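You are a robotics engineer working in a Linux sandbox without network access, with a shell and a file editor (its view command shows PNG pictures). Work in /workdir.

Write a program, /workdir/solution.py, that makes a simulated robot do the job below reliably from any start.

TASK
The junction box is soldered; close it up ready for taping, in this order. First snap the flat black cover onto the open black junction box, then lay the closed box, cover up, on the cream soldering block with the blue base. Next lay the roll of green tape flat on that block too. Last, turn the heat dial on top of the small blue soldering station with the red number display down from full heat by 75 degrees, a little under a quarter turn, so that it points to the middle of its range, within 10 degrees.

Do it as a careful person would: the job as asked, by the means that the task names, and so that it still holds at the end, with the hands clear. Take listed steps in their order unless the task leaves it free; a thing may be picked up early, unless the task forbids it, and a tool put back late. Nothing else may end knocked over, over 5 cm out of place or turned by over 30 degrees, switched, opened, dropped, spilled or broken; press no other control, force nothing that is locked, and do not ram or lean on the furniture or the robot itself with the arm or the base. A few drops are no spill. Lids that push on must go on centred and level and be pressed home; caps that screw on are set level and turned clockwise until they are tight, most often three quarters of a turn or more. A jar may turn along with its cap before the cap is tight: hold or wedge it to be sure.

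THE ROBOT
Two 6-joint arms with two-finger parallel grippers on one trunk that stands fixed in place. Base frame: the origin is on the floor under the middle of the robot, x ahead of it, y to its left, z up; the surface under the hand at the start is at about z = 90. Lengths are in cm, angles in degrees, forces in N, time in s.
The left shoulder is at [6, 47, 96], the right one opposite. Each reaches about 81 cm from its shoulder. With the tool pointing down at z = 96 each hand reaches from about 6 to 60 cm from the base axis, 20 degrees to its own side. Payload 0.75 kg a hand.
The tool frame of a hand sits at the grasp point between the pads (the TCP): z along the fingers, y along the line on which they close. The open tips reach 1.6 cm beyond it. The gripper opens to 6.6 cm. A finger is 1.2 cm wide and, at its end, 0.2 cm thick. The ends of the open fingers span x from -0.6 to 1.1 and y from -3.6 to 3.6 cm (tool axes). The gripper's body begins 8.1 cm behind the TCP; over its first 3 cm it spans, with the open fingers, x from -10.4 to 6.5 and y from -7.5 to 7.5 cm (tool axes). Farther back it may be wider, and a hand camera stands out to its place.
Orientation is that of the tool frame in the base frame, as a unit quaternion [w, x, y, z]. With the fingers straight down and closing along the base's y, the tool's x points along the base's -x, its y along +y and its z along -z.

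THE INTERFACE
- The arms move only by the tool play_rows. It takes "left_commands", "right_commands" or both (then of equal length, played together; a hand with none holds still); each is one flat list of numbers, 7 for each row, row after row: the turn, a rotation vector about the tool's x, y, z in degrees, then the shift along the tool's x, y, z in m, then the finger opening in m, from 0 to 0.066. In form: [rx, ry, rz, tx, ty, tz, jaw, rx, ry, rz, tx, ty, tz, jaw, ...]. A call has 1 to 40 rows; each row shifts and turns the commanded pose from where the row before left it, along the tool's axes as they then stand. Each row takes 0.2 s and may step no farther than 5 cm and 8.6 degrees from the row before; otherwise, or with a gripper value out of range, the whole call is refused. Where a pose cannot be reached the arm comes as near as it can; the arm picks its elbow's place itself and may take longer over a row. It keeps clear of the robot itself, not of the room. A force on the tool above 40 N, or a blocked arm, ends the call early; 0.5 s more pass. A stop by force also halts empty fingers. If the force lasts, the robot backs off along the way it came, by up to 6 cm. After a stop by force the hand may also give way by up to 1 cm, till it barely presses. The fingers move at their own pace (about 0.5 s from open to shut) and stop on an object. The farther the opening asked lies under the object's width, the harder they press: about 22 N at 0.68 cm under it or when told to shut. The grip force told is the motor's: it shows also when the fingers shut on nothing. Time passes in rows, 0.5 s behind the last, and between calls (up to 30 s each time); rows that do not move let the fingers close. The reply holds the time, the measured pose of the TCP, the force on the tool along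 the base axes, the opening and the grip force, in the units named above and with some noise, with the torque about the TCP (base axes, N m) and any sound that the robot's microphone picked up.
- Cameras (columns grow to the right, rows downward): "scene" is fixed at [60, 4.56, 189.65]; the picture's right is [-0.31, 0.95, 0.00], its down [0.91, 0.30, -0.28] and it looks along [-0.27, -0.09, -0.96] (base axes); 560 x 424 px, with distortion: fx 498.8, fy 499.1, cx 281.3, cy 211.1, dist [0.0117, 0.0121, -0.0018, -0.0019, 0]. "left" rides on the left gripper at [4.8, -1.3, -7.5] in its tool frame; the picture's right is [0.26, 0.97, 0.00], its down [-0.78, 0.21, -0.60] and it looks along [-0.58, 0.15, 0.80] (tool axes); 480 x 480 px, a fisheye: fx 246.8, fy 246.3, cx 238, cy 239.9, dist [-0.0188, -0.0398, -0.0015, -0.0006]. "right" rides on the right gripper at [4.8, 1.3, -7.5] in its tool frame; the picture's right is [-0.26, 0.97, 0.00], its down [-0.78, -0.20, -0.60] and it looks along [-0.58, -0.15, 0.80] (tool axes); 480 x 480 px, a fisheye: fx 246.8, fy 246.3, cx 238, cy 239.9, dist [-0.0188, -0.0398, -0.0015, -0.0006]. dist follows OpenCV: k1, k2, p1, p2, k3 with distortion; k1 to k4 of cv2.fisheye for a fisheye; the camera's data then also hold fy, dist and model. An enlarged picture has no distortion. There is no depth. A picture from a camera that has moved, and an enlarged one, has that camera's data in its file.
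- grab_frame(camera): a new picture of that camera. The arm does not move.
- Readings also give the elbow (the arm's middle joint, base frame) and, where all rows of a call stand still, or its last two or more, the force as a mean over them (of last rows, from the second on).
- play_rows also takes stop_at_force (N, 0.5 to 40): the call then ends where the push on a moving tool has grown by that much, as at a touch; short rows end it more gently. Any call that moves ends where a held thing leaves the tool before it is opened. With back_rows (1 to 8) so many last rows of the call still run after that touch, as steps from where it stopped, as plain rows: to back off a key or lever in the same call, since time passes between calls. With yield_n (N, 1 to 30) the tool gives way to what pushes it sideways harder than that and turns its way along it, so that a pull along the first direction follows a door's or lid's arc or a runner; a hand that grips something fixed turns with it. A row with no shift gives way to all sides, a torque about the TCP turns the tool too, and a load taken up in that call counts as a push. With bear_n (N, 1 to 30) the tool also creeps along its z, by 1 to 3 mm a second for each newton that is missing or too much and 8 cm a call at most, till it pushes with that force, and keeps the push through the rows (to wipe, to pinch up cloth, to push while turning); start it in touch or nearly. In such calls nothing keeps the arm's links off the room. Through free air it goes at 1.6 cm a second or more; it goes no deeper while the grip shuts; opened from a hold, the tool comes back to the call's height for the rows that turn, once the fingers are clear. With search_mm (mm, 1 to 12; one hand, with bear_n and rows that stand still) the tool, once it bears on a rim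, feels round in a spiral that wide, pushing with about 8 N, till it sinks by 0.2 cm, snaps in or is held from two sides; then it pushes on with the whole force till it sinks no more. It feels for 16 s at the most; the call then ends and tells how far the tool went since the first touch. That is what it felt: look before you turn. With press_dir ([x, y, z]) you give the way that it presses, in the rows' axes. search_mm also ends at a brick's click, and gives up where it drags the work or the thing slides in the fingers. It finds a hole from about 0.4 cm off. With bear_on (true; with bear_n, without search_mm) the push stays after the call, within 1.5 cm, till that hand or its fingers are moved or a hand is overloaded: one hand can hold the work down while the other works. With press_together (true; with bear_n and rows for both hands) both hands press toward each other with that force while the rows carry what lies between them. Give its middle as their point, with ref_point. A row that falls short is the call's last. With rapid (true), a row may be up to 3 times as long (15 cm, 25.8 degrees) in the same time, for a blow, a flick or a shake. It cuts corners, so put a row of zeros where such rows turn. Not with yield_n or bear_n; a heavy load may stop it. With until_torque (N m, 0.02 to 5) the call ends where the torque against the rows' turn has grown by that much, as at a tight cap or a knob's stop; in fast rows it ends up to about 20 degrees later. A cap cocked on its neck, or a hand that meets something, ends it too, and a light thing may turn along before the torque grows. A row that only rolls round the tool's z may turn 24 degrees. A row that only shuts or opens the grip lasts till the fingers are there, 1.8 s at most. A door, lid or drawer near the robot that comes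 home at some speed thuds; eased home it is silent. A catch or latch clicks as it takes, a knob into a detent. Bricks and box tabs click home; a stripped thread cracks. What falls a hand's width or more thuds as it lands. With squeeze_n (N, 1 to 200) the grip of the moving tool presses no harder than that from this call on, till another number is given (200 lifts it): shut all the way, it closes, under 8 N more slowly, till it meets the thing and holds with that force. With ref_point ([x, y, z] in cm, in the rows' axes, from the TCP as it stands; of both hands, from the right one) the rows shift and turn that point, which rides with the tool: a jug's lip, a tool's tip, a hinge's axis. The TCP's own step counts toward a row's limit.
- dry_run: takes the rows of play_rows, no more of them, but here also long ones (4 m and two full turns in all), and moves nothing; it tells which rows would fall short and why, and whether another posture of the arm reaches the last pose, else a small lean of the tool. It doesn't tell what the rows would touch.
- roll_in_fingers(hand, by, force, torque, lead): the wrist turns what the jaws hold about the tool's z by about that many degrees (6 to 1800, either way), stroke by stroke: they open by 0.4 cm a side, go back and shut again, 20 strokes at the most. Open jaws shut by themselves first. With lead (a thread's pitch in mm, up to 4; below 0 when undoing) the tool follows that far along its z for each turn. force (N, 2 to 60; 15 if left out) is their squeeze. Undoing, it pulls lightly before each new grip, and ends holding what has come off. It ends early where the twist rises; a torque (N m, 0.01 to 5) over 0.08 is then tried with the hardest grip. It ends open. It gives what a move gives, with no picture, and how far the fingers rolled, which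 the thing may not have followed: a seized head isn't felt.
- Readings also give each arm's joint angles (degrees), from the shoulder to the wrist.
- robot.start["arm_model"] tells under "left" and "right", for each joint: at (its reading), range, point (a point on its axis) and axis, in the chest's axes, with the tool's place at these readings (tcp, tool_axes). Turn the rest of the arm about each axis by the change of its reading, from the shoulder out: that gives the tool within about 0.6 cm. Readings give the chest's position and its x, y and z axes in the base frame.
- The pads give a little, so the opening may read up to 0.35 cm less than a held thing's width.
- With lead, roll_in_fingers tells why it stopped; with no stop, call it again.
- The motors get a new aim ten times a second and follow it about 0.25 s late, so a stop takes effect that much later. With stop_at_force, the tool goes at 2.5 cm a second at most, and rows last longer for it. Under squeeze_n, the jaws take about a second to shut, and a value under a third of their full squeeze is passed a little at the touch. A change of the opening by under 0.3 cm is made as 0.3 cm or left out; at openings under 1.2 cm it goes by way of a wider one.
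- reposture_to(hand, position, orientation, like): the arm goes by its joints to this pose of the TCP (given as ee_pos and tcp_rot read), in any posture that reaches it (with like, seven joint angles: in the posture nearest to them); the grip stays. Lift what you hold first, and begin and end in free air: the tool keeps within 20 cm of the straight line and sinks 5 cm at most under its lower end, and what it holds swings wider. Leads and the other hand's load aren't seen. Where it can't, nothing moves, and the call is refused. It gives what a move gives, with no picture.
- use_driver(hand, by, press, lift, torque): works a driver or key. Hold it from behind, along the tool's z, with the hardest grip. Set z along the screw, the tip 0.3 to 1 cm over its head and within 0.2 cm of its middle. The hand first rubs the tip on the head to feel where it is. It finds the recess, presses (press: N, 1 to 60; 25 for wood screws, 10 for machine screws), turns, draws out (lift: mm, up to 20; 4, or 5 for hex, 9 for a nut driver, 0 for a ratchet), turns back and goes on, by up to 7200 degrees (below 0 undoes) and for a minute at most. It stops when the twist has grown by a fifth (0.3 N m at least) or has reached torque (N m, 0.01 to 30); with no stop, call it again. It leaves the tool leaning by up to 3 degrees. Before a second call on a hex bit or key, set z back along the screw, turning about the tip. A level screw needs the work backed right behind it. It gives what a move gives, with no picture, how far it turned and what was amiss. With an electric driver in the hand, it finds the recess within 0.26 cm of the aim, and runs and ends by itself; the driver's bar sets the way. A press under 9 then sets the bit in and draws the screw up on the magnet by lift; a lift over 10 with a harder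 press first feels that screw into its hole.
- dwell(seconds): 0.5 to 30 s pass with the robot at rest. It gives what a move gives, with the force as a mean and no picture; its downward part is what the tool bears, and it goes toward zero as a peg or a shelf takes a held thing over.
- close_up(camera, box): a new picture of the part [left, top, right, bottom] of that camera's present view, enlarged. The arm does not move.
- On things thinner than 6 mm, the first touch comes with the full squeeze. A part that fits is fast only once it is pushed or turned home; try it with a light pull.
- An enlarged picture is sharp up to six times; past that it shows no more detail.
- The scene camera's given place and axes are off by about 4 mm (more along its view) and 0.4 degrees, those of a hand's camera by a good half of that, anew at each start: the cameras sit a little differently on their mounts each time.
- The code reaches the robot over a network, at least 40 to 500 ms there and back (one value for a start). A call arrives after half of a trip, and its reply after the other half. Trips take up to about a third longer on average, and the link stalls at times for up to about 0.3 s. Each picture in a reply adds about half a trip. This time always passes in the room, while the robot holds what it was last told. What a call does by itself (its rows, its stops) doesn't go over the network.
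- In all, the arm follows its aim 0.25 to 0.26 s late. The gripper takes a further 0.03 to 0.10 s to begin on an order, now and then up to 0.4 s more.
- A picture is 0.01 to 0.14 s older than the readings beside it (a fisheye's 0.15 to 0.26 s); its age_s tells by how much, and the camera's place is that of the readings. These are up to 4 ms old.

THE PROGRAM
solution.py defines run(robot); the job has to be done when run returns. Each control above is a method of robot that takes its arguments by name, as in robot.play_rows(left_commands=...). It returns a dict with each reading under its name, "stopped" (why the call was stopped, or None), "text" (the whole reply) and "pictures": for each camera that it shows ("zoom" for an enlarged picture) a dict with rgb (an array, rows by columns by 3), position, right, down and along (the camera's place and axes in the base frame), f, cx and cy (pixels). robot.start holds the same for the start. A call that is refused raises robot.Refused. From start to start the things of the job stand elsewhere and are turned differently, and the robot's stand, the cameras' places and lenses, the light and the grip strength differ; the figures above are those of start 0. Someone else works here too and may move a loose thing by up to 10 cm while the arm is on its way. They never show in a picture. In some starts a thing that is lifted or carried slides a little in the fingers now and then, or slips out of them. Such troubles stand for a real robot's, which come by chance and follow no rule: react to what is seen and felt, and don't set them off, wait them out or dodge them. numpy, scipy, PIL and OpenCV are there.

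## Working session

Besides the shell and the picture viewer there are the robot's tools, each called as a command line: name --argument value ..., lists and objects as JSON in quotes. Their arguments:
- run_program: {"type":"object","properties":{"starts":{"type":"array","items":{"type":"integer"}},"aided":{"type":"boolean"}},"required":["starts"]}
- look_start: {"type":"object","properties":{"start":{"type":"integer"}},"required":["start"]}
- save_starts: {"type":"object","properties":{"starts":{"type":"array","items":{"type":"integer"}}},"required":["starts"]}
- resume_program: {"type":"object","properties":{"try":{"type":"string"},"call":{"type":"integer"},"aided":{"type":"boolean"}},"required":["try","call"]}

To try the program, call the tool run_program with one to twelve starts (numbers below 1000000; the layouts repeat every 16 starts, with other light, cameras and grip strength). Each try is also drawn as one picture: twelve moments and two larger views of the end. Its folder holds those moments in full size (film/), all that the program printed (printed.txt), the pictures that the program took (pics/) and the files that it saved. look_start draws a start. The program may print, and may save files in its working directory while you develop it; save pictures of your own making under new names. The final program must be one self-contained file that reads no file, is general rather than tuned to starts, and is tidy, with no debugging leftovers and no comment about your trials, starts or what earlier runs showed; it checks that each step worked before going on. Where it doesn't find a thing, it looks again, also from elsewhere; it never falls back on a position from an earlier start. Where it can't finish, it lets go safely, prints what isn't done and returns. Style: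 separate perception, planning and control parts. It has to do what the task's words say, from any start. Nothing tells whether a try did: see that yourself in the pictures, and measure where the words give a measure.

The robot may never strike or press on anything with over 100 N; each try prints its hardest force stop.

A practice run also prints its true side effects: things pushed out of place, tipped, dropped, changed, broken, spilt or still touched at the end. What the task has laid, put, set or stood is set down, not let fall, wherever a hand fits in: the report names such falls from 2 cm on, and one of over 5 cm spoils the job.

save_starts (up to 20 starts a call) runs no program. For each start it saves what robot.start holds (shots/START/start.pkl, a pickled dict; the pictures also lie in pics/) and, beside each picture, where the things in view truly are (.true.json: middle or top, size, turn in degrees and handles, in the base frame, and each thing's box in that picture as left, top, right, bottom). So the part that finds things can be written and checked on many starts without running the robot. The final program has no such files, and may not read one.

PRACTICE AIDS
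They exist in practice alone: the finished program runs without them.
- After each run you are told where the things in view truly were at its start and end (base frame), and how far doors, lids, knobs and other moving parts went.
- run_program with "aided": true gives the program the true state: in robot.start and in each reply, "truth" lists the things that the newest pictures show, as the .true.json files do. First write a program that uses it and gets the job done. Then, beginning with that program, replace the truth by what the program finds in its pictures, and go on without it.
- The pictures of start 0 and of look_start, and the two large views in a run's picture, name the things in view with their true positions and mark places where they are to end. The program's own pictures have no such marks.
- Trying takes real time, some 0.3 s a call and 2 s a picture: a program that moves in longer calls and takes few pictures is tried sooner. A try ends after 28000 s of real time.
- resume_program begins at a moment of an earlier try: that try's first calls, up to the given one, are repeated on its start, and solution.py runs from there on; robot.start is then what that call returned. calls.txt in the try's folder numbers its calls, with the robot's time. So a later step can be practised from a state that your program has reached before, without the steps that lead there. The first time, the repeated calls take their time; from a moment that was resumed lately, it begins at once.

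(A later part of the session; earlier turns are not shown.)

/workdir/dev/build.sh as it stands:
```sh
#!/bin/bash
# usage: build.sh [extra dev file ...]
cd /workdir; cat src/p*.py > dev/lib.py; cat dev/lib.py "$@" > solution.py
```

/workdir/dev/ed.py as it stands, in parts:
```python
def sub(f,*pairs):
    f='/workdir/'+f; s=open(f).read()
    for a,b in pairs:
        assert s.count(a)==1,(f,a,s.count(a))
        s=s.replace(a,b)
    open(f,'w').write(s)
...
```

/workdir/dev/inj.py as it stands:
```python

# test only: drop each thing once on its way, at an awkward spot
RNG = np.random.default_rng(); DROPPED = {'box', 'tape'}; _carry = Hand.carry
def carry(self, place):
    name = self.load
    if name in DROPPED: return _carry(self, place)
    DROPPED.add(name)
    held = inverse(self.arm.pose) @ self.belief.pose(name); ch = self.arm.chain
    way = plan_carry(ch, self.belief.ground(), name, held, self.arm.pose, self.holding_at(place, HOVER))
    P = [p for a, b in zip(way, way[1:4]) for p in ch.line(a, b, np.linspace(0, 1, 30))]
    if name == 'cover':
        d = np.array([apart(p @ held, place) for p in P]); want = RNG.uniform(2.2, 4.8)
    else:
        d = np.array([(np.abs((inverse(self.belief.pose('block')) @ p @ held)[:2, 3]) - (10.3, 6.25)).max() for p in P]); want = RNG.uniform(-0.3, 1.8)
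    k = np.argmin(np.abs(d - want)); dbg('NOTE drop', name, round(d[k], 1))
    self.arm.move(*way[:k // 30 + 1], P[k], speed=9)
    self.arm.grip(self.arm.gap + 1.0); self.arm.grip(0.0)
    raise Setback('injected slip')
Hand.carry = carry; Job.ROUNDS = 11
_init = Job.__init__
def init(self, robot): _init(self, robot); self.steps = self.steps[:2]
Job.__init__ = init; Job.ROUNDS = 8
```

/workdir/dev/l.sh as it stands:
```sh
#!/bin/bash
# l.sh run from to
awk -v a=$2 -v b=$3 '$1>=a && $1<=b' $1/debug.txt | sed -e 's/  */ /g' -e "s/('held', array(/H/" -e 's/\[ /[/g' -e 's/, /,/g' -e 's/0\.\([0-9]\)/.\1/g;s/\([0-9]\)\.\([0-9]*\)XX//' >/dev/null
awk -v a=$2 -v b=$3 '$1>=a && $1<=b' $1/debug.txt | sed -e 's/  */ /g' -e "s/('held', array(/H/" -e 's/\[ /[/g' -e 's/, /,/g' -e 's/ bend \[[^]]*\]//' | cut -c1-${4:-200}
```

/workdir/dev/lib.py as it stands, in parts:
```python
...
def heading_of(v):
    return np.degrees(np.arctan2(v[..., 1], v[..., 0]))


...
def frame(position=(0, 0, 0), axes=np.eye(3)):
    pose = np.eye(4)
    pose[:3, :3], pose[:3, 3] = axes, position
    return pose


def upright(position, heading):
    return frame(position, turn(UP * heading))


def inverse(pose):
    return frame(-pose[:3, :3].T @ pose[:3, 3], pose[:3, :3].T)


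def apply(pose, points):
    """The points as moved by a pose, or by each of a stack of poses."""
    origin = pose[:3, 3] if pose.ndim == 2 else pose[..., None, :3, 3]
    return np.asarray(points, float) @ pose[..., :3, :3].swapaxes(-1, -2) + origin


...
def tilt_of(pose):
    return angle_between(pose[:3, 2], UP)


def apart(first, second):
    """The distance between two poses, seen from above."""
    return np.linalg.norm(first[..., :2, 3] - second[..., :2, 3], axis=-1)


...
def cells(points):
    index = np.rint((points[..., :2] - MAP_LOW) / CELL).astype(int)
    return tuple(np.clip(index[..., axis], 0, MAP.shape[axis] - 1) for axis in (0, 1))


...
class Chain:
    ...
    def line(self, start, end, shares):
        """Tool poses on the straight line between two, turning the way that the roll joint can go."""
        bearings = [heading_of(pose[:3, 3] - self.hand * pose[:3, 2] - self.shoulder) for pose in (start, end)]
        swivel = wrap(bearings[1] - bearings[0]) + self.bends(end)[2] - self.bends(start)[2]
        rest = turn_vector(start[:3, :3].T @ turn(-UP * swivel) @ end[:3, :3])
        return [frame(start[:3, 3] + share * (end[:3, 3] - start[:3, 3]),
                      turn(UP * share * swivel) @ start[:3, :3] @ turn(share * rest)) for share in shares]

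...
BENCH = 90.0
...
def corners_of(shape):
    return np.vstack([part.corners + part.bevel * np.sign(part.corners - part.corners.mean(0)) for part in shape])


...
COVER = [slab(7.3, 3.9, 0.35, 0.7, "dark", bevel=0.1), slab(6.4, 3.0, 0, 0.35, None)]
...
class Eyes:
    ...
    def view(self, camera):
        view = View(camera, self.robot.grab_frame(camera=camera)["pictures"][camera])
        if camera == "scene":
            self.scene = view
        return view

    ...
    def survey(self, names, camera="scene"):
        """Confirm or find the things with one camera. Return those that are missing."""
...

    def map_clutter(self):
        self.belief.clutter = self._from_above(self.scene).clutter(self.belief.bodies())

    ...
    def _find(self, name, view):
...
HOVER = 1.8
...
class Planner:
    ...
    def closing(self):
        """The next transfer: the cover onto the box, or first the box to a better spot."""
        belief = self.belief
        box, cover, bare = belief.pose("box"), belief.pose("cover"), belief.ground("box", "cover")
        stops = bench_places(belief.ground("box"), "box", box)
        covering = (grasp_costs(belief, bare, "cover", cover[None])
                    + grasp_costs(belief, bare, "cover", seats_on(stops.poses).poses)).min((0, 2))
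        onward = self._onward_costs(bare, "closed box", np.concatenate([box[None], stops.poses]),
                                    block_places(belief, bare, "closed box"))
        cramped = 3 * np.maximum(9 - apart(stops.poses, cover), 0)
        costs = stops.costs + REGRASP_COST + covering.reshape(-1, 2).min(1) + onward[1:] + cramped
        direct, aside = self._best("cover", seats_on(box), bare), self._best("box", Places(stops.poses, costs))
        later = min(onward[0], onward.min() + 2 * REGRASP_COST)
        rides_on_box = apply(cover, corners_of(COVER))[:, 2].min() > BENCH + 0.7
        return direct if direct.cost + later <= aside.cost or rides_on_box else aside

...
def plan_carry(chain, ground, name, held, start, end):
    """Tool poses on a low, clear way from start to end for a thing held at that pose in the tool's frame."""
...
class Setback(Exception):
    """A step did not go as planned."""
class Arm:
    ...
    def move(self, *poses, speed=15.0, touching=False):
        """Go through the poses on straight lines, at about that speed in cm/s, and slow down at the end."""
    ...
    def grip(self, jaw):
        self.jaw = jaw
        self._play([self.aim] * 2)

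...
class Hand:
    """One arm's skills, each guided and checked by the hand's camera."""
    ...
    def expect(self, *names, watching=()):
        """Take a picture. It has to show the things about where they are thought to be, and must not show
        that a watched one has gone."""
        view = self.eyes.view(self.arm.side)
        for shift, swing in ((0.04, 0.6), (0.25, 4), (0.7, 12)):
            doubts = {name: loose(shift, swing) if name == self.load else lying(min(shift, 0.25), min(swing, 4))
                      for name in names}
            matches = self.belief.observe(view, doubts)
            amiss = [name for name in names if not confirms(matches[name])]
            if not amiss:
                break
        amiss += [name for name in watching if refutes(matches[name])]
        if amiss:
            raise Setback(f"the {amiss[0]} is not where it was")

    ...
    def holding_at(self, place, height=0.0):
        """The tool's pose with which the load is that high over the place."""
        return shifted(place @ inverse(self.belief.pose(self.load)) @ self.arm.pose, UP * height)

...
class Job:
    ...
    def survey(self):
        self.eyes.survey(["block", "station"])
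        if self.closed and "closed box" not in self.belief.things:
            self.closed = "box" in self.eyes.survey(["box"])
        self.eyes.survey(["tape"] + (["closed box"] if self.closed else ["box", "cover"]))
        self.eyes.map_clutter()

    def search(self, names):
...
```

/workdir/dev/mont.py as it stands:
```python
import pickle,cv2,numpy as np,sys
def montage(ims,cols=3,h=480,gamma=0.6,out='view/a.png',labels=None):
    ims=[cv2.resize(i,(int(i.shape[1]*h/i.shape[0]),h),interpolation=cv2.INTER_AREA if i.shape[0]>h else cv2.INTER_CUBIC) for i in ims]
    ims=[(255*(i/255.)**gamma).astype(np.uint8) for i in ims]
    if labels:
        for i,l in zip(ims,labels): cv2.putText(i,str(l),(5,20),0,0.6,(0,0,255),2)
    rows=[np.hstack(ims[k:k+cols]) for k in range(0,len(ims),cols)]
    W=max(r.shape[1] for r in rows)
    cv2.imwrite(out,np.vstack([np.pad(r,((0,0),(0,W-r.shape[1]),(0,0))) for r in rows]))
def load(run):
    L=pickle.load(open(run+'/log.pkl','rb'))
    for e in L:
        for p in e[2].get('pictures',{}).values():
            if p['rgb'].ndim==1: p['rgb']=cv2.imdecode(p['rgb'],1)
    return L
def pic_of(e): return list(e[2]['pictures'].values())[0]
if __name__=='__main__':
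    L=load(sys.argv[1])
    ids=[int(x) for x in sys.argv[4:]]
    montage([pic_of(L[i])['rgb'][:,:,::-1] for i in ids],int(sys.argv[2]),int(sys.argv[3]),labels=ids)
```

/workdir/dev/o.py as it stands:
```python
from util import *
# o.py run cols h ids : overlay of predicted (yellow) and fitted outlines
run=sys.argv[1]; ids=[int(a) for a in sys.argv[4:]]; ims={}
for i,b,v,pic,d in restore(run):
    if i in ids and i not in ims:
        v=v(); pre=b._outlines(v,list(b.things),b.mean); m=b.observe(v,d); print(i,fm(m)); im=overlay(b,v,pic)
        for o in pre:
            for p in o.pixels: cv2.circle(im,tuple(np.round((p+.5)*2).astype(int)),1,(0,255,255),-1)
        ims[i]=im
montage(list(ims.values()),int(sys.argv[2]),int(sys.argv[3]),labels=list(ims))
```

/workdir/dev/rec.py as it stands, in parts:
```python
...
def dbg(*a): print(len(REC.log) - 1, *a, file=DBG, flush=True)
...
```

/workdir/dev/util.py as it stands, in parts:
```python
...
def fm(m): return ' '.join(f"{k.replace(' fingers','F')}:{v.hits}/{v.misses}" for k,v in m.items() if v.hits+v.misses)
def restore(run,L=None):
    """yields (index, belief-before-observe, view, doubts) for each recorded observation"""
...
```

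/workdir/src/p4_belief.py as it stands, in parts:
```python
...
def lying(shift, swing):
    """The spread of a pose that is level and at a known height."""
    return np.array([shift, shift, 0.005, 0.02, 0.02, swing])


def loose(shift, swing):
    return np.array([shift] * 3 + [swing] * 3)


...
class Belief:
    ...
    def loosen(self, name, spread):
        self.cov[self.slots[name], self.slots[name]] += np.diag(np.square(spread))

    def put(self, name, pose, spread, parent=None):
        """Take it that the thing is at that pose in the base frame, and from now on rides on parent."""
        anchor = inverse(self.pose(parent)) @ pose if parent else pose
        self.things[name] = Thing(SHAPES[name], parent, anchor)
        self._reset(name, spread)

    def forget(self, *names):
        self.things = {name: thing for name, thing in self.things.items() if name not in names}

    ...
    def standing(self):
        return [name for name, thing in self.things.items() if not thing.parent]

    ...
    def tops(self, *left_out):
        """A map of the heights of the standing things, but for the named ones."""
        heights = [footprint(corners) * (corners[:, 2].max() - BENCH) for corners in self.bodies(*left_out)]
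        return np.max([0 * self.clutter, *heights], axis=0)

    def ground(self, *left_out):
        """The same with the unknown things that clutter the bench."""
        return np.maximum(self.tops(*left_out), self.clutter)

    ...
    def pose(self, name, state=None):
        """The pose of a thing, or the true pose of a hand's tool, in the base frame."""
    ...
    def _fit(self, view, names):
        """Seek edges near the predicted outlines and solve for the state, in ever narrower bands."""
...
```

```bash
cd /workdir && dev/l.sh runs/024_start37 25 75 150 | grep -v "    mv" | head -60; echo ------; dev/l.sh runs/024_start39 95 160 150 | grep -v "    mv"| head -70
```

```text
25 see left ['cover'] leftF:26/0/0 block:18/0/0 station:1/0/0 tape:11/2/0 box:35/0/12 cover:72/0/4 chi 2 [-0. -0.01 -0.01 0.01 -0. 0.02] H[0.01,0.04,0
25 way [36.4 3.38 95.16] [38.34 3.26 95.16] [40.93 3.11 95.16] [42.87 3. 95.16] [42.87 3. 95.16]
25 NOTE drop cover 2.3
26 mv l [40.57 3.14 95.16] err [-0.07 0.06 0.1 ] F [-13.7,16.1,-3.2] 3.78
27 grip 4.779999999999999 4.77
28 grip 0.0 0.0
28 SETBACK injected slip
29 grip 0.0 0.0
30 grip 5.25 5.25
31 mv l [40.7 3.16 98.24] err [-0.03 0.16 -0.02] F [1.4,-1.9,-9.1] 5.25
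32 mv l [21.84 39.93 117.57] err [-0.65 0.41 0.22] F [7.0,-5.0,8.0] 6.56
34 see scene ['block'] block:213/0/0 tape:57/0/0 box:56/0/2 chi 2 
34 verify block there 1.10 (58.57,13.77,90.00 h88 t0)
35 see scene ['station'] station:214/0/0 chi 0 
35 verify station there 1.05 (72.46,-15.23,90.00 h-0 t0)
37 see scene ['tape'] block:81/0/0 tape:156/2/0 chi 4 
37 verify tape there 1.00 (45.07,12.65,90.00 h-5 t0)
38 see scene ['box'] block:35/0/0 box:130/0/17 chi 0 
38 verify box there 0.92 (42.83,3.43,90.00 h-67 t0)
39 see scene ['cover'] tape:21/0/0 box:131/0/0 cover:96/0/0 chi 14 
39 verify cover there 0.98 (39.52,4.11,90.59 h101 t37)
39 PLAN cover cost 22.2 left lean 26 x 0 open 4.7 to (42.78,3.40,91.37 h113 t0)
40 mv l [38.37 3.81 100.15] err [0.1 0.09 0.05] F [-0.1,0.2,4.6] 4.67
41 see left ['cover'] leftF:42/0/8 block:27/0/0 station:19/10/2 tape:26/0/0 box:29/0/0 cover:43/0/1 chi 15 [-0.15 0.12 -0.04 0.23 0.51 -0.22] 
42 mv l [38.48 3.73 95.46] err [0.04 0.01 0.01] F [0.1,-0.5,6.1] 4.67
43 see left ['cover'] leftF:36/0/6 block:20/0/0 station:9/7/3 tape:29/0/0 box:29/0/0 cover:46/0/0 chi 4 [0.02 -0.12 -0.01 0.05 -0.09 -0.01] 
44 mv l [38.49 3.71 93.58] err [0.08 0.12 0.28] F [-1.1,-2.8,4.4] 4.67
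45 mv l [38.49 3.71 93.58] err [0.08 0.05 -0.12] F [-4.0,8.1,3.1] 4.67
46 mv l [38.49 3.71 92.56] err [0.01 -0.2 0.76] F [-2.2,0.8,9.0] 4.64
47 see left [] leftF:37/0/4 block:19/0/0 station:4/12/3 tape:29/0/0 box:30/0/0 cover:25/3/21 chi 8 [0.03 -0.01 0.01 -0.09 -0.38 0.12] 
48 mv l [38.47 3.71 92.48] err [0.04 -0.19 0.59] F [-5.0,10.4,7.4] 4.61
49 mv l [38.47 3.71 92.48] err [0.04 -0.2 0.57] F [0.3,-0.7,11.0] 4.54
50 mv l [38.47 3.71 92.48] err [0.03 -0.19 0.57] F [3.4,-9.3,12.5] 4.54
50 SETBACK the fingers did not get round the cover
51 mv l [38.5 3.51 96.05] err [-0.02 0.06 -0.18] F [0.8,-2.6,-9.1] 4.67
52 mv l [21.84 39.93 117.57] err [-0.65 0.3 0.13] F [7.5,-4.6,7.7] 6.56
54 see scene ['block'] block:213/0/0 tape:57/0/0 box:51/0/0 cover:1/1/0 chi 2 
54 verify block there 1.10 (58.65,13.71,90.00 h88 t0)
55 see scene ['station'] station:214/0/0 chi 0 
55 verify station there 1.05 (72.51,-15.33,90.01 h-0 t0)
57 see scene ['tape'] block:81/0/0 tape:155/3/0 cover:6/6/0 chi 4 
57 verify tape there 1.00 (45.14,12.58,89.99 h-6 t0)
58 see scene ['box'] block:35/0/0 box:120/0/0 cover:16/21/51 chi 0 
58 verify box there 1.03 (42.88,3.36,90.00 h-67 t0)
59 see scene ['cover'] tape:20/0/0 box:151/1/9 cover:68/12/15 chi 28 
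59 verify cover unclear 0.50 (39.65,4.03,90.92 h101 t37)
60 see scene ['cover'] block:31/0/0 box:66/0/0 cover:16/22/30 chi 1 
60 verify cover unclear 0.44 (43.11,3.35,91.65 h114 t0)
61 see scene ['cover'] cover:50/0/98 chi 0 
61 verify cover unclear 0.60 (21.50,12.50,90.00 h90 t0)
62 see scene ['cover'] tape:21/0/0 box:139/0/0 cover:134/0/0 chi 1 
62 verify cover unclear 0.39 (38.75,3.75,90.00 h108 t0)
63 see scene ['cover'] cover:63/0/86 chi 0 
63 verify cover unclear 0.48 (21.50,-4.00,90.00 h90 t0)
64 see scene ['cover'] cover:48/0/117 chi 1 
64 verify cover unclear 0.48 (23.50,11.00,90.00 h0 t0)
64 PLAN cover cost 12.7 left lean 26 x 0 open 4.7 to (42.88,3.36,91.37 h113 t0)
65 mv l [38.5 3.72 100.49] err [-0.14 0.37 -0.77] F [-0.6,-2.4,5.7] 4.67
66 see left ['cover'] leftF:46/0/4 block:24/0/0 station:18/7/2 tape:25/3/0 box:46/1/1 cover:37/16/6 chi 22 [0. 0. 0. 0. 0. 0.] 
66 see left ['cover'] leftF:46/0/4 block:24/0/0 station:18/7/2 tape:25/3/0 box:48/0/1 cover:37/17/5 chi 17 [0. 0. 0. 0. 0. 0.] 
------
95 see left ['closed box'] leftF:32/0/16 block:36/0/0 station:36/18/8 closed box:71/0/0 chi 8 [-0.05 -0.01 -0.17 0.73 0.57 -0.15] 
96 mv l [44.35 9.38 95.38] err [-0.07 -0.06 -0.14] F [3.7,-2.2,6.8] 5.18
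97 see left ['closed box'] leftF:45/0/3 block:28/0/0 station:20/24/9 closed box:92/0/0 chi 2 [0.05 -0.07 -0.01 -0.01 0.01 0.02] 
98 mv l [44.36 9.38 94.45] err [-0.02 -0. -0.01] F [1.7,-2.8,6.0] 5.18
99 mv l [44.36 9.38 92.48] err [-0.02 -0.02 0.05] F [4.3,-1.7,7.3] 5.18
100 see left [] leftF:43/0/0 block:22/0/0 station:10/27/13 closed box:103/0/1 chi 1 [0.03 -0.01 0.03 -0.09 -0.04 0.07] 
101 grip 0.0 3.77
102 mv l [44.32 9.36 94.18] err [0.03 0.06 0.11] F [-1.5,0.7,-9.8] 3.77
103 see left ['closed box'] leftF:21/0/0 block:28/0/0 station:22/22/6 closed box:76/0/13 chi 1 [0. 0. -0.01 -0.03 0.04 0.04] H[-0.02,0.03,-0. ,0.62,-0
103 way [44.35 9.42 96.18] [49.21 12.8 96.18] [55.69 17.31 96.18] [60.55 20.69 96.18] [60.55 20.69 96.18]
103 NOTE drop closed box 0.5
104 mv l [52.78 15.29 96.18] err [-0.02 -0. -0.07] F [-18.0,10.6,-4.3] 3.77
105 grip 4.77 4.77
106 grip 0.0 0.0
106 SETBACK injected slip
107 grip 0.0 0.0
108 grip 5.15 5.11
109 mv l [52.75 15.27 99.11] err [0.01 0. -0.03] F [-2.4,0.2,-8.7] 5.11
110 mv l [21.85 39.94 117.57] err [-0.52 0.08 0.21] F [7.4,-5.2,9.8] 6.59
112 see scene ['block'] block:202/13/0 tape:28/0/1 chi 0 
112 verify block there 1.03 (61.03,23.66,89.99 h81 t0)
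113 see scene ['station'] block:27/0/0 station:127/0/0 chi 0 
113 verify station there 1.01 (68.03,-10.46,90.01 h-0 t0)
115 see scene ['box'] station:99/0/0 box:38/10/100 chi 6 
115 verify box unclear 0.32 (74.21,-8.86,100.31 h-84 t0)
116 see scene ['box'] block:57/2/0 box:55/4/87 chi 9 
116 verify box unclear 0.32 (50.30,14.68,90.28 h114 t5)
117 see scene ['box'] box:24/14/117 chi 3 
117 verify box unclear 0.41 (44.00,-3.50,90.00 h-174 t0)
118 see scene ['box'] box:52/72/36 chi 0 
118 verify box unclear 0.29 (23.75,-16.75,90.00 h90 t0)
119 see scene ['box'] box:22/41/100 chi 6 
119 verify box gone 0.51 (24.25,-7.25,90.00 h-114 t0)
121 see scene ['tape'] tape:141/1/0 chi 0 
121 verify tape there 1.00 (45.55,24.90,90.00 h0 t0)
122 see scene ['closed box'] block:54/0/0 closed box:120/11/30 chi 9 
122 verify closed box unclear 0.59 (50.29,14.70,90.21 h108 t8)
123 see scene ['closed box'] station:2/0/0 closed box:56/4/91 chi 0 
123 verify closed box unclear 0.67 (56.75,-3.50,90.00 h0 t0)
124 see scene ['closed box'] closed box:56/4/98 chi 0 
124 verify closed box unclear 0.53 (45.00,-3.25,90.00 h0 t0)
125 see scene ['closed box'] block:53/26/0 tape:38/0/1 closed box:22/69/47 chi 7 
125 verify closed box gone 0.43 (49.29,16.44,90.21 h-66 t4)
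126 see scene ['closed box'] block:37/8/0 tape:67/0/0 closed box:9/86/34 chi 13 
126 verify closed box gone 0.07 (51.54,22.68,90.21 h78 t8)
127 mv l [37.04 2.67 110.78] err [0.1 -0.24 0.2 ] F [-12.4,18.6,-10.8] 6.59
128 see left [] leftF:40/0/8 block:10/12/0 station:19/4/5 chi 2 [-0.03 -0.06 -0.05 -0.04 -0.6 0.14] 
128 see left ['closed box'] leftF:40/0/8 block:9/0/0 station:19/4/5 closed box:15/1/9 chi 8 [-0.02 0.03 0.08 -0.06 0. 0.08] 
128 verify closed box there 0.73 (50.72,14.48,90.96 h111 t15)
129 mv l [37.14 2.36 113.97] err [0.06 -0.13 0.1 ] F [-15.3,22.4,-16.4] 6.59
130 mv l [21.85 39.94 117.57] err [-0.41 0.29 0.23] F [8.0,-5.5,9.0] 6.59
132 see scene ['block'] block:198/0/0 tape:28/0/2 closed box:45/0/23 chi 23 
132 verify block there 1.03 (60.97,23.64,89.99 h81 t0)
133 see scene ['station'] block:27/0/0 station:127/0/0 chi 0 
133 verify station there 1.01 (67.96,-10.48,90.01 h-0 t0)
135 see scene ['tape'] tape:140/1/1 chi 0 
135 verify tape there 1.00 (45.49,24.89,90.01 h0 t0)
136 see scene ['closed box'] block:59/0/0 closed box:111/5/37 chi 5 
136 verify closed box unclear 0.53 (51.04,14.79,90.56 h115 t13)
137 see scene ['closed box'] block:57/16/0 closed box:39/63/37 chi 13 
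137 verify closed box gone 0.55 (50.29,14.45,90.21 h114 t8)
138 see scene ['closed box'] block:55/27/0 tape:36/0/0 closed box:21/67/61 chi 6 
138 verify closed box gone 0.42 (49.29,16.20,90.21 h-66 t4)
139 see scene ['closed box'] closed box:56/4/98 chi 0 
139 verify closed box unclear 0.51 (44.75,-3.25,90.00 h0 t0)
140 see scene ['closed box'] station:6/0/0 closed box:57/4/90 chi 1 
140 verify closed box unclear 0.61 (57.00,-3.50,90.00 h0 t0)
141 see scene ['closed box'] closed box:56/11/92 chi 0 
141 verify closed box unclear 0.51 (53.75,-3.25,90.00 h0 t0)
141 PLAN closed box cost 2.1 left lean 26 x 1 open 5.2 to (60.33,19.70,91.99 h126 t0)
```

```bash
cd /workdir && python3 dev/tr.py runs/024_start30 60 82 box cover; cat dev/tr.py; dev/l.sh runs/024_start30 64 70 260 | grep see; ls runs/024_start30 runs/024_start30/film; sed -n 70,78p runs/024_start30/calls.txt | cut -c1-300
```

```text
60  box(40.5,-0.9,90.0 h177 t0) cover(35.2,2.5,89.9 h-38 t16)
62  box(40.5,-0.9,90.0 h176 t0) cover(35.1,2.5,89.8 h-39 t16)
63  box(40.4,-0.9,90.0 h176 t0) cover(34.9,2.4,91.6 h-39 t16)
65  box(40.4,-0.9,90.0 h176 t0) cover(40.2,-1.0,92.9 h-2 t1)
67  box(40.4,-0.9,90.0 h176 t0) cover(40.2,-1.0,91.7 h-4 t1)
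68  box(40.4,-0.9,90.0 h176 t0) cover(40.5,-0.9,92.0 h-3 t1)
70  box(40.4,-0.9,90.0 h177 t0) cover(40.5,-0.9,91.6 h-4 t1)
71  box(40.3,-0.5,90.0 h177 t0) cover(40.4,-0.5,91.6 h-4 t1)
72  box(40.3,-0.5,90.0 h177 t0) cover(40.6,-1.0,92.5 h-4 t1)
73  box(40.3,-0.5,90.0 h177 t0) cover(40.5,-1.0,92.5 h-4 t1)
74  box(40.5,0.4,90.0 h177 t0) cover(40.5,0.4,91.5 h-3 t0)
78  box(40.5,0.4,90.0 h177 t0)
from util import *
L=load(sys.argv[1]); a,b=int(sys.argv[2]),int(sys.argv[3]); prev=None
for i in range(a,b+1):
    T={t['name']:t for t in L[i][2].get('truth',[]) if 'centre' in t}; s=''
    for k,n in NAMES.items():
        if n in T and k in (sys.argv[4:] or NAMES):
            t=T[n]; c=np.array(t['centre'])-(0.75*toward(t['yaw']) if k=='box' else 0); s+=f" {k}({c[0]:.1f},{c[1]:.1f},{t['foot_top_z'][0]} h{t['yaw']:.0f} t{t.get('tilt')})"
    if s!=prev: print(i,s)
    prev=s
64 see left ['cover'] leftF:24/0/1 block:28/0/0 station:1/23/9 tape:3/0/0 cover:55/1/10 chi 5 [-0.01 -0.01 0.04 0.08 0.06 0.1 ] H[0.01,-0.01,0.09,-0.97,0.69,-0.65]))
66 see left ['cover','box'] leftF:26/0/1 block:15/0/0 station:7/0/2 tape:21/0/0 box:35/0/0 cover:50/0/2 chi 10 [-0.1 0.11 0.02 -0.18 -0.71 -0.41] H[0. ,-0.03,0.06,-1.95,0.36,-0.22]))
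69 see left ['cover','box'] leftF:29/0/0 block:14/0/0 station:7/2/2 tape:17/0/0 box:37/0/0 cover:51/0/0 chi 29 [-0.05 0.03 0.01 -0.01 -0.16 0.12] H[0.01,-0.01,-0.14,-1.11,0.83,-0.04]))
runs/024_start30:
beliefs.pkl
calls.txt
debug.txt
film
film.png
log.pkl
pics
printed.txt
solution.py

runs/024_start30/film:
00_0s.png
01_39s.png
02_60s.png
03_94s.png
04_121s.png
05_175s.png
06_220s.png
07_305s.png
08_378s.png
09_466s.png
10_529s.png
11_544s.png
70 120.2 s play_rows
71 121.2 s play_rows
72 122.3 s play_rows
73 123.4 s play_rows
74 125.0 s play_rows
75 126.0 s play_rows
76 127.3 s play_rows
77 129.2 s play_rows
78 133.2 s play_rows
```

```bash
cd /workdir && python3 dev/o.py runs/024_start30 3 420 66 69 84
```

```text
66 leftF:26/0 block:15/0 station:7/0 tape:20/1 box:35/0 cover:50/0
69 leftF:29/0 block:14/0 station:7/1 tape:17/0 box:37/0 cover:51/0
84 block:20/0 box:20/80
```

```bash
cd /workdir && cat dev/util.py dev/o.py; dev/l.sh runs/024_start39 141 150 150 | grep -v "    mv"| head -20;  python3 dev/tr.py runs/024_start39 104 145 box
```

```text
import sys,pickle,json,time; sys.path.insert(0,'/workdir/dev')
from lib import *
from mont import *
np.set_printoptions(precision=2,suppress=True,linewidth=200)
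NAMES=dict(box='middle junction box', cover='middle junction box lid', tape='insulating tape', block='soldering block')
def true_poses(truth):
    T = {t['name']: t for t in truth if 'centre' in t}; out = {}
    for k, n in NAMES.items():
        if n in T:
            t = T[n]; out[k] = upright(np.array([*t['centre'][:2], t['foot_top_z'][0]]) - (0.75*toward(t['yaw']) if k == 'box' else 0), t['yaw'])
    if 'soldering heat dial' in T: out['station']=upright([*T['soldering heat dial']['centre'][:2],90],0)
    return out
def shot(i):
    st=pickle.load(open(f'/workdir/shots/{i}/start.pkl','rb'))
    return st,true_poses(sum([json.load(open(f'/workdir/shots/{i}/pics/000_{c}.true.json'))['things'] for c in ('scene','left','right')],[]))
def overlay(b,view,pic,scale=2):
    im=cv2.resize(pic['rgb'][:,:,::-1].copy(),None,fx=scale,fy=scale,interpolation=cv2.INTER_CUBIC)
    if getattr(b,'last_fit',None):
        outs,hit,blank,_=b.last_fit; P=np.vstack([o.pixels for o in outs])
        for p,h,k in zip(P,hit,blank):
            cv2.circle(im,tuple(np.round((p+0.5)*scale*16-8).astype(int)),20,(0,255,0) if h else (255,0,0) if k else (0,0,255),-1,cv2.LINE_AA,4)
    return im
def fm(m): return ' '.join(f"{k.replace(' fingers','F')}:{v.hits}/{v.misses}" for k,v in m.items() if v.hits+v.misses)
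def restore(run,L=None):
    """yields (index, belief-before-observe, view, doubts) for each recorded observation"""
    L=L or load(run); S=pickle.load(open(run+'/beliefs.pkl','rb'))
    for i,mean,cov,slots,things,d,white in S:
        b=Belief(L[0][2])
        last=[e[2] for e in L[:i+1] if 'left_ee_pos' in e[2]][-1]
        for side in SIDES:
            w,x,y,z=last[side+'_tcp_rot']; read=frame(last[side+'_ee_pos'],Rotation.from_quat([x,y,z,w]).as_matrix())
            b.set_posture(side,b.chains[side].solve(read,np.array(last[side+'_joint angles'])[Chain.MOVING]),last[side+'_finger_gap'])
        b.mean,b.cov,b.slots=mean.copy(),cov.copy(),dict(slots)
        for k,(p,a) in things.items():
            if k in SHAPES: b.things[k]=Thing(SHAPES[k],p,a)
        cam,pic=list(L[i][2]['pictures'].items())[0] if L[i][2].get('pictures') else (None,None)
        yield i,b,(lambda cam=cam,pic=pic,white=white: View('scene' if cam=='zoom' else cam,pic,white)),pic,d
from util import *
# o.py run cols h ids : overlay of predicted (yellow) and fitted outlines
run=sys.argv[1]; ids=[int(a) for a in sys.argv[4:]]; ims={}
for i,b,v,pic,d in restore(run):
    if i in ids and i not in ims:
        v=v(); pre=b._outlines(v,list(b.things),b.mean); m=b.observe(v,d); print(i,fm(m)); im=overlay(b,v,pic)
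        for o in pre:
            for p in o.pixels: cv2.circle(im,tuple(np.round((p+.5)*2).astype(int)),1,(0,255,255),-1)
        ims[i]=im
montage(list(ims.values()),int(sys.argv[2]),int(sys.argv[3]),labels=list(ims))
141 see scene ['closed box'] closed box:56/11/92 chi 0 
141 verify closed box unclear 0.51 (53.75,-3.25,90.00 h0 t0)
141 PLAN closed box cost 2.1 left lean 26 x 1 open 5.2 to (60.33,19.70,91.99 h126 t0)
142 mv l [50.16 15.79 100.75] err [0.03 0.09 0.35] F [3.6,-2.1,7.5] 5.11
143 see left ['closed box'] leftF:43/0/5 block:13/0/0 station:37/12/6 closed box:31/18/23 chi 8 [0. 0. 0. 0. 0. 0.] 
143 see left ['closed box'] leftF:43/0/5 block:13/0/0 station:35/13/7 closed box:31/18/23 chi 7 [0. 0. 0. 0. 0. 0.] 
143 see left ['closed box'] leftF:43/0/5 block:13/0/0 station:35/13/7 closed box:31/18/23 chi 7 [0. 0. 0. 0. 0. 0.] 
143 SETBACK the closed box is not where it was
144 mv l [50.19 15.88 104.1 ] err [-0.1 0.07 -0.28] F [-1.1,0.3,-8.8] 5.11
145 mv l [21.85 39.94 117.57] err [-0.52 0.16 0.34] F [8.0,-5.0,9.5] 6.59
147 see scene ['block'] block:199/0/0 tape:26/0/4 closed box:49/2/15 chi 0 
147 verify block there 1.03 (60.99,23.61,89.99 h81 t0)
148 see scene ['station'] block:27/0/0 station:127/0/0 chi 0 
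148 verify station there 1.01 (67.97,-10.51,90.01 h-0 t0)
150 see scene ['tape'] tape:141/1/0 chi 0 
150 verify tape there 1.00 (45.51,24.86,90.01 h0 t0)
104  box(52.7,15.9,93.8 h138 t0)
105  box(51.3,15.0,89.8 h131 t70)
106  box(50.9,15.4,90.0 h115 t35)
```

```bash
cd /workdir && cat > dev/t1.py <<'E'
from util import *
for run,ids,name in (('runs/024_start39',(143,),'closed box'),('runs/024_start37',(66,),'cover')):
  done=set()
  for i,b,v,pic,d in restore(run):
    if i in ids and i not in done:
        done.add(i); v=v(); m0,c0=b.mean.copy(),b.cov.copy(); p=b.pose(name); print(run,i,p[:3,3],heading_of(p[:3,0]),tilt_of(p))
        for sh,sw in ((0.25,4),(0.7,12),(1,20)):
            b.mean,b.cov=m0.copy(),c0.copy()
            b.loosen(name,loose(sh,sw)); mean,cov,m=b._fit(v,[n for n,t in b.things.items() if t.parent in (None,v.camera)]); p=b.pose(name,mean)
            print(sh,fm(m),m[name],p[:3,3],heading_of(p[:3,0]),tilt_of(p))
E
cd dev && python3 t1.py 2>&1 | tail; cd ..; python3 dev/tr.py runs/024_start37 26 70 box cover
```

```text
  File "/workdir/dev/t1.py", line 4, in <module>
    for i,b,v,pic,d in restore(run):
                       ~~~~~~~^^^^^
  File "/workdir/dev/util.py", line 26, in restore
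    L=L or load(run); S=pickle.load(open(run+'/beliefs.pkl','rb'))
           ~~~~^^^^^
  File "/workdir/dev/mont.py", line 11, in load
    L=pickle.load(open(run+'/log.pkl','rb'))
                  ~~~~^^^^^^^^^^^^^^^^^^^^^
FileNotFoundError: [Errno 2] No such file or directory: 'runs/024_start39/log.pkl'
26  box(43.3,3.6,90.0 h-67 t0) cover(41.0,3.9,93.3 h-75 t0)
27  box(43.3,3.6,90.0 h-67 t0) cover(39.8,4.2,89.8 h-79 t37)
32  box(43.3,3.6,90.0 h-67 t0)
40  box(43.3,3.6,90.0 h-67 t0) cover(39.8,4.2,89.8 h-79 t37)
46  box(43.3,3.6,90.0 h-67 t0) cover(39.4,4.1,89.8 h-79 t56)
47  box(43.3,3.6,90.0 h-67 t0) cover(38.9,4.0,89.9 h-79 t78)
48  box(43.3,3.6,90.0 h-67 t0) cover(37.4,3.7,90.0 h-76 t135)
49  box(43.3,3.6,90.0 h-67 t0) cover(37.5,3.7,90.0 h-76 t135)
51  box(43.3,3.6,90.0 h-67 t0) cover(39.0,3.9,90.0 h-75 t115)
52  box(43.3,3.6,90.0 h-67 t0)
65  box(43.3,3.6,90.0 h-67 t0) cover(38.9,3.9,90.0 h-74 t180)
68  box(43.3,3.6,90.0 h-67 t0)
```

```bash
cd /workdir && python3 dev/t1.py 2>&1 | tail
```

```text
runs/024_start39 143 [51.04 14.79 90.56] 114.67167439967353 12.517519140885627
0.25 leftF:43/0 block:14/0 station:39/10 closed box:67/1 Match(hits=67, misses=1, blanks=0) [51.55 15.16 90.59] 113.73757251665788 34.036770907710604
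0.7 leftF:43/0 block:14/0 station:38/11 closed box:66/1 Match(hits=66, misses=1, blanks=0) [51.64 15.23 90.57] 113.84797947685304 35.44854471534997
1 leftF:43/0 block:14/0 station:39/10 closed box:67/1 Match(hits=67, misses=1, blanks=0) [51.65 15.25 90.57] 113.85428342463393 35.55883810322941
runs/024_start37 66 [39.65  4.03 90.92] 101.2696007116056 37.1181556655654
0.25 leftF:46/0 block:24/0 station:17/8 tape:23/4 box:47/0 cover:55/0 Match(hits=55, misses=0, blanks=0) [38.73  3.68 89.55] 106.27808120265307 3.026434189074315
0.7 leftF:46/0 block:24/0 station:17/8 tape:24/4 box:49/1 cover:55/3 Match(hits=55, misses=3, blanks=1) [38.58  3.59 89.62] 107.14997424452713 1.1256637526175757
1 leftF:46/0 block:24/0 station:17/8 tape:23/4 box:14/0 cover:17/7 Match(hits=17, misses=7, blanks=2) [41.49  3.95 92.1 ] 110.3626604650306 45.21320865662903
```

```bash
cd /workdir && cp -r src src_bak3 && python3 - <<'E'
import sys; sys.path.insert(0,'/workdir/dev')
from ed import *
sub('p9_job',("""        view = self.eyes.view(self.arm.side)
        for shift, swing in ((0.04, 0.6), (0.25, 4), (0.7, 12)):
            doubts = {name: loose(shift, swing) if name == self.load else lying(min(shift, 0.25), min(swing, 4))
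                      for name in names}
""","""        view = self.eyes.view(self.arm.side)
        level = [name for name in self.belief.standing() if tilt_of(self.belief.pose(name)) < 3]
        for shift, swing in ((0.04, 0.6), (0.25, 4), (0.7, 12)):
            doubts = {name: lying(min(shift, 0.25), min(swing, 4)) if name in level else loose(shift, swing)
                      for name in names}
"""),
("""        self.eyes.survey(["tape"] + (["closed box"] if self.closed else ["box", "cover"]))
        self.eyes.map_clutter()
""","""        if "box" in self.eyes.survey(["tape", "closed box" if self.closed else "box"]):
            self.eyes.find_box_under_cover()
        if not self.closed:
            self.eyes.survey(["cover"])
        self.eyes.map_clutter()
"""))
sub('p6_eyes',("""    def map_clutter(self):""","""    def find_box_under_cover(self):
        \"\"\"Near its last place, an open box on which the cover lies loose looks like a closed one.\"\"\"
        belief = self.belief
        if "box" in belief.last_places and self._find("closed box", self.scene):
            if np.linalg.norm(belief.pose("closed box")[:2, 3] - belief.last_places["box"]) < 3:
                belief.put("box", belief.pose("closed box"), lying(0.3, 4))
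            belief.forget("closed box")

    def map_clutter(self):"""))
sub('p7_plan',("""        rides_on_box = apply(cover, corners_of(COVER))[:, 2].min() > BENCH + 0.7
""","""        rides_on_box = belief.tops("cover")[cells(cover[:3, 3])] > 0 and apart(cover, box) < 4
"""))
E
cat dev/ed.py; dev/build.sh dev/rec.py dev/inj.py
```

```text
def sub(f,*pairs):
    f='/workdir/'+f; s=open(f).read()
    for a,b in pairs:
        assert s.count(a)==1,(f,a,s.count(a))
        s=s.replace(a,b)
    open(f,'w').write(s)
def cut(f,a,b,new=''):
    f='/workdir/'+f; s=open(f).read(); i=s.index(a); j=s.index(b,i) if b else len(s); open(f,'w').write(s[:i]+new+s[j:]); return s[i:j]Traceback (most recent call last):
  File "<stdin>", line 3, in <module>
  File "/workdir/dev/ed.py", line 2, in sub
    f='/workdir/'+f; s=open(f).read()
                       ~~~~^^^
FileNotFoundError: [Errno 2] No such file or directory: '/workdir/p9_job'
```

```bash
cd /workdir && python3 - <<'E'
import sys; sys.path.insert(0,'/workdir/dev')
from ed import *
sub('src/p9_job.py',("""        view = self.eyes.view(self.arm.side)
        for shift, swing in ((0.04, 0.6), (0.25, 4), (0.7, 12)):
            doubts = {name: loose(shift, swing) if name == self.load else lying(min(shift, 0.25), min(swing, 4))
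                      for name in names}
""","""        view = self.eyes.view(self.arm.side)
        level = [name for name in self.belief.standing() if tilt_of(self.belief.pose(name)) < 3]
        for shift, swing in ((0.04, 0.6), (0.25, 4), (0.7, 12)):
            doubts = {name: lying(min(shift, 0.25), min(swing, 4)) if name in level else loose(shift, swing)
                      for name in names}
"""),
("""        self.eyes.survey(["tape"] + (["closed box"] if self.closed else ["box", "cover"]))
        self.eyes.map_clutter()
""","""        if "box" in self.eyes.survey(["tape", "closed box" if self.closed else "box"]):
            self.eyes.find_box_under_cover()
        if not self.closed:
            self.eyes.survey(["cover"])
        self.eyes.map_clutter()
"""))
sub('src/p6_eyes.py',("""    def map_clutter(self):""","""    def find_box_under_cover(self):
        \"\"\"Near its last place, an open box on which the cover lies loose looks like a closed one.\"\"\"
        belief = self.belief
        if "box" in belief.last_places and self._find("closed box", self.scene):
            if np.linalg.norm(belief.pose("closed box")[:2, 3] - belief.last_places["box"]) < 3:
                belief.put("box", belief.pose("closed box"), lying(0.3, 4))
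            belief.forget("closed box")

    def map_clutter(self):"""))
sub('src/p7_plan.py',("""        rides_on_box = apply(cover, corners_of(COVER))[:, 2].min() > BENCH + 0.7
""","""        rides_on_box = belief.tops("cover", "block")[cells(cover[:3, 3])] > 0
"""))
E
dev/build.sh dev/rec.py dev/inj.py
```

```text
(no output)
```

```bash
cd /workdir && cat > dev/inj.py <<'E'

# test only: drop each thing once on its way, at an awkward spot
RNG = np.random.default_rng(); DROPPED = {'box', 'tape'}; _carry = Hand.carry
def carry(self, place):
    name = self.load
    if name in DROPPED: return _carry(self, place)
    DROPPED.add(name)
    held = inverse(self.arm.pose) @ self.belief.pose(name); ch = self.arm.chain
    if name == 'cover':
        mode = RNG.integers(3)
        off = np.r_[RNG.uniform(-0.3, 0.3, 2), 0] if mode == 0 else np.array([RNG.uniform(-2, 2), RNG.choice([-1, 1]) * RNG.uniform(1.8, 3.2), 0])
        dbg('NOTE drop cover', off)
        _carry(self, place @ upright(off, RNG.uniform(-15, 15) * (mode > 0)))
        if mode == 0: self.belief.put('box', self.belief.pose('box') @ frame((0, 1.3, 0)), lying(0.05, 1))
    else:
        way = plan_carry(ch, self.belief.ground(), name, held, self.arm.pose, self.holding_at(place, HOVER))
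        P = [p for a, b in zip(way, way[1:4]) for p in ch.line(a, b, np.linspace(0, 1, 30))]
        d = np.array([(np.abs((inverse(self.belief.pose('block')) @ p @ held)[:2, 3]) - (10.3, 6.25)).max() for p in P]); want = RNG.uniform(-0.3, 1.8)
        k = np.argmin(np.abs(d - want)); dbg('NOTE drop', name, round(d[k], 1))
        self.arm.move(*way[:k // 30 + 1], P[k], speed=9)
    self.arm.grip(self.arm.gap + 1.0); self.arm.grip(0.0)
    raise Setback('injected slip')
Hand.carry = carry
_init = Job.__init__
def init(self, robot): _init(self, robot); self.steps = self.steps[:2]
Job.__init__ = init; Job.ROUNDS = 8
E
dev/build.sh dev/rec.py dev/inj.py
```

```text
(no output)
```

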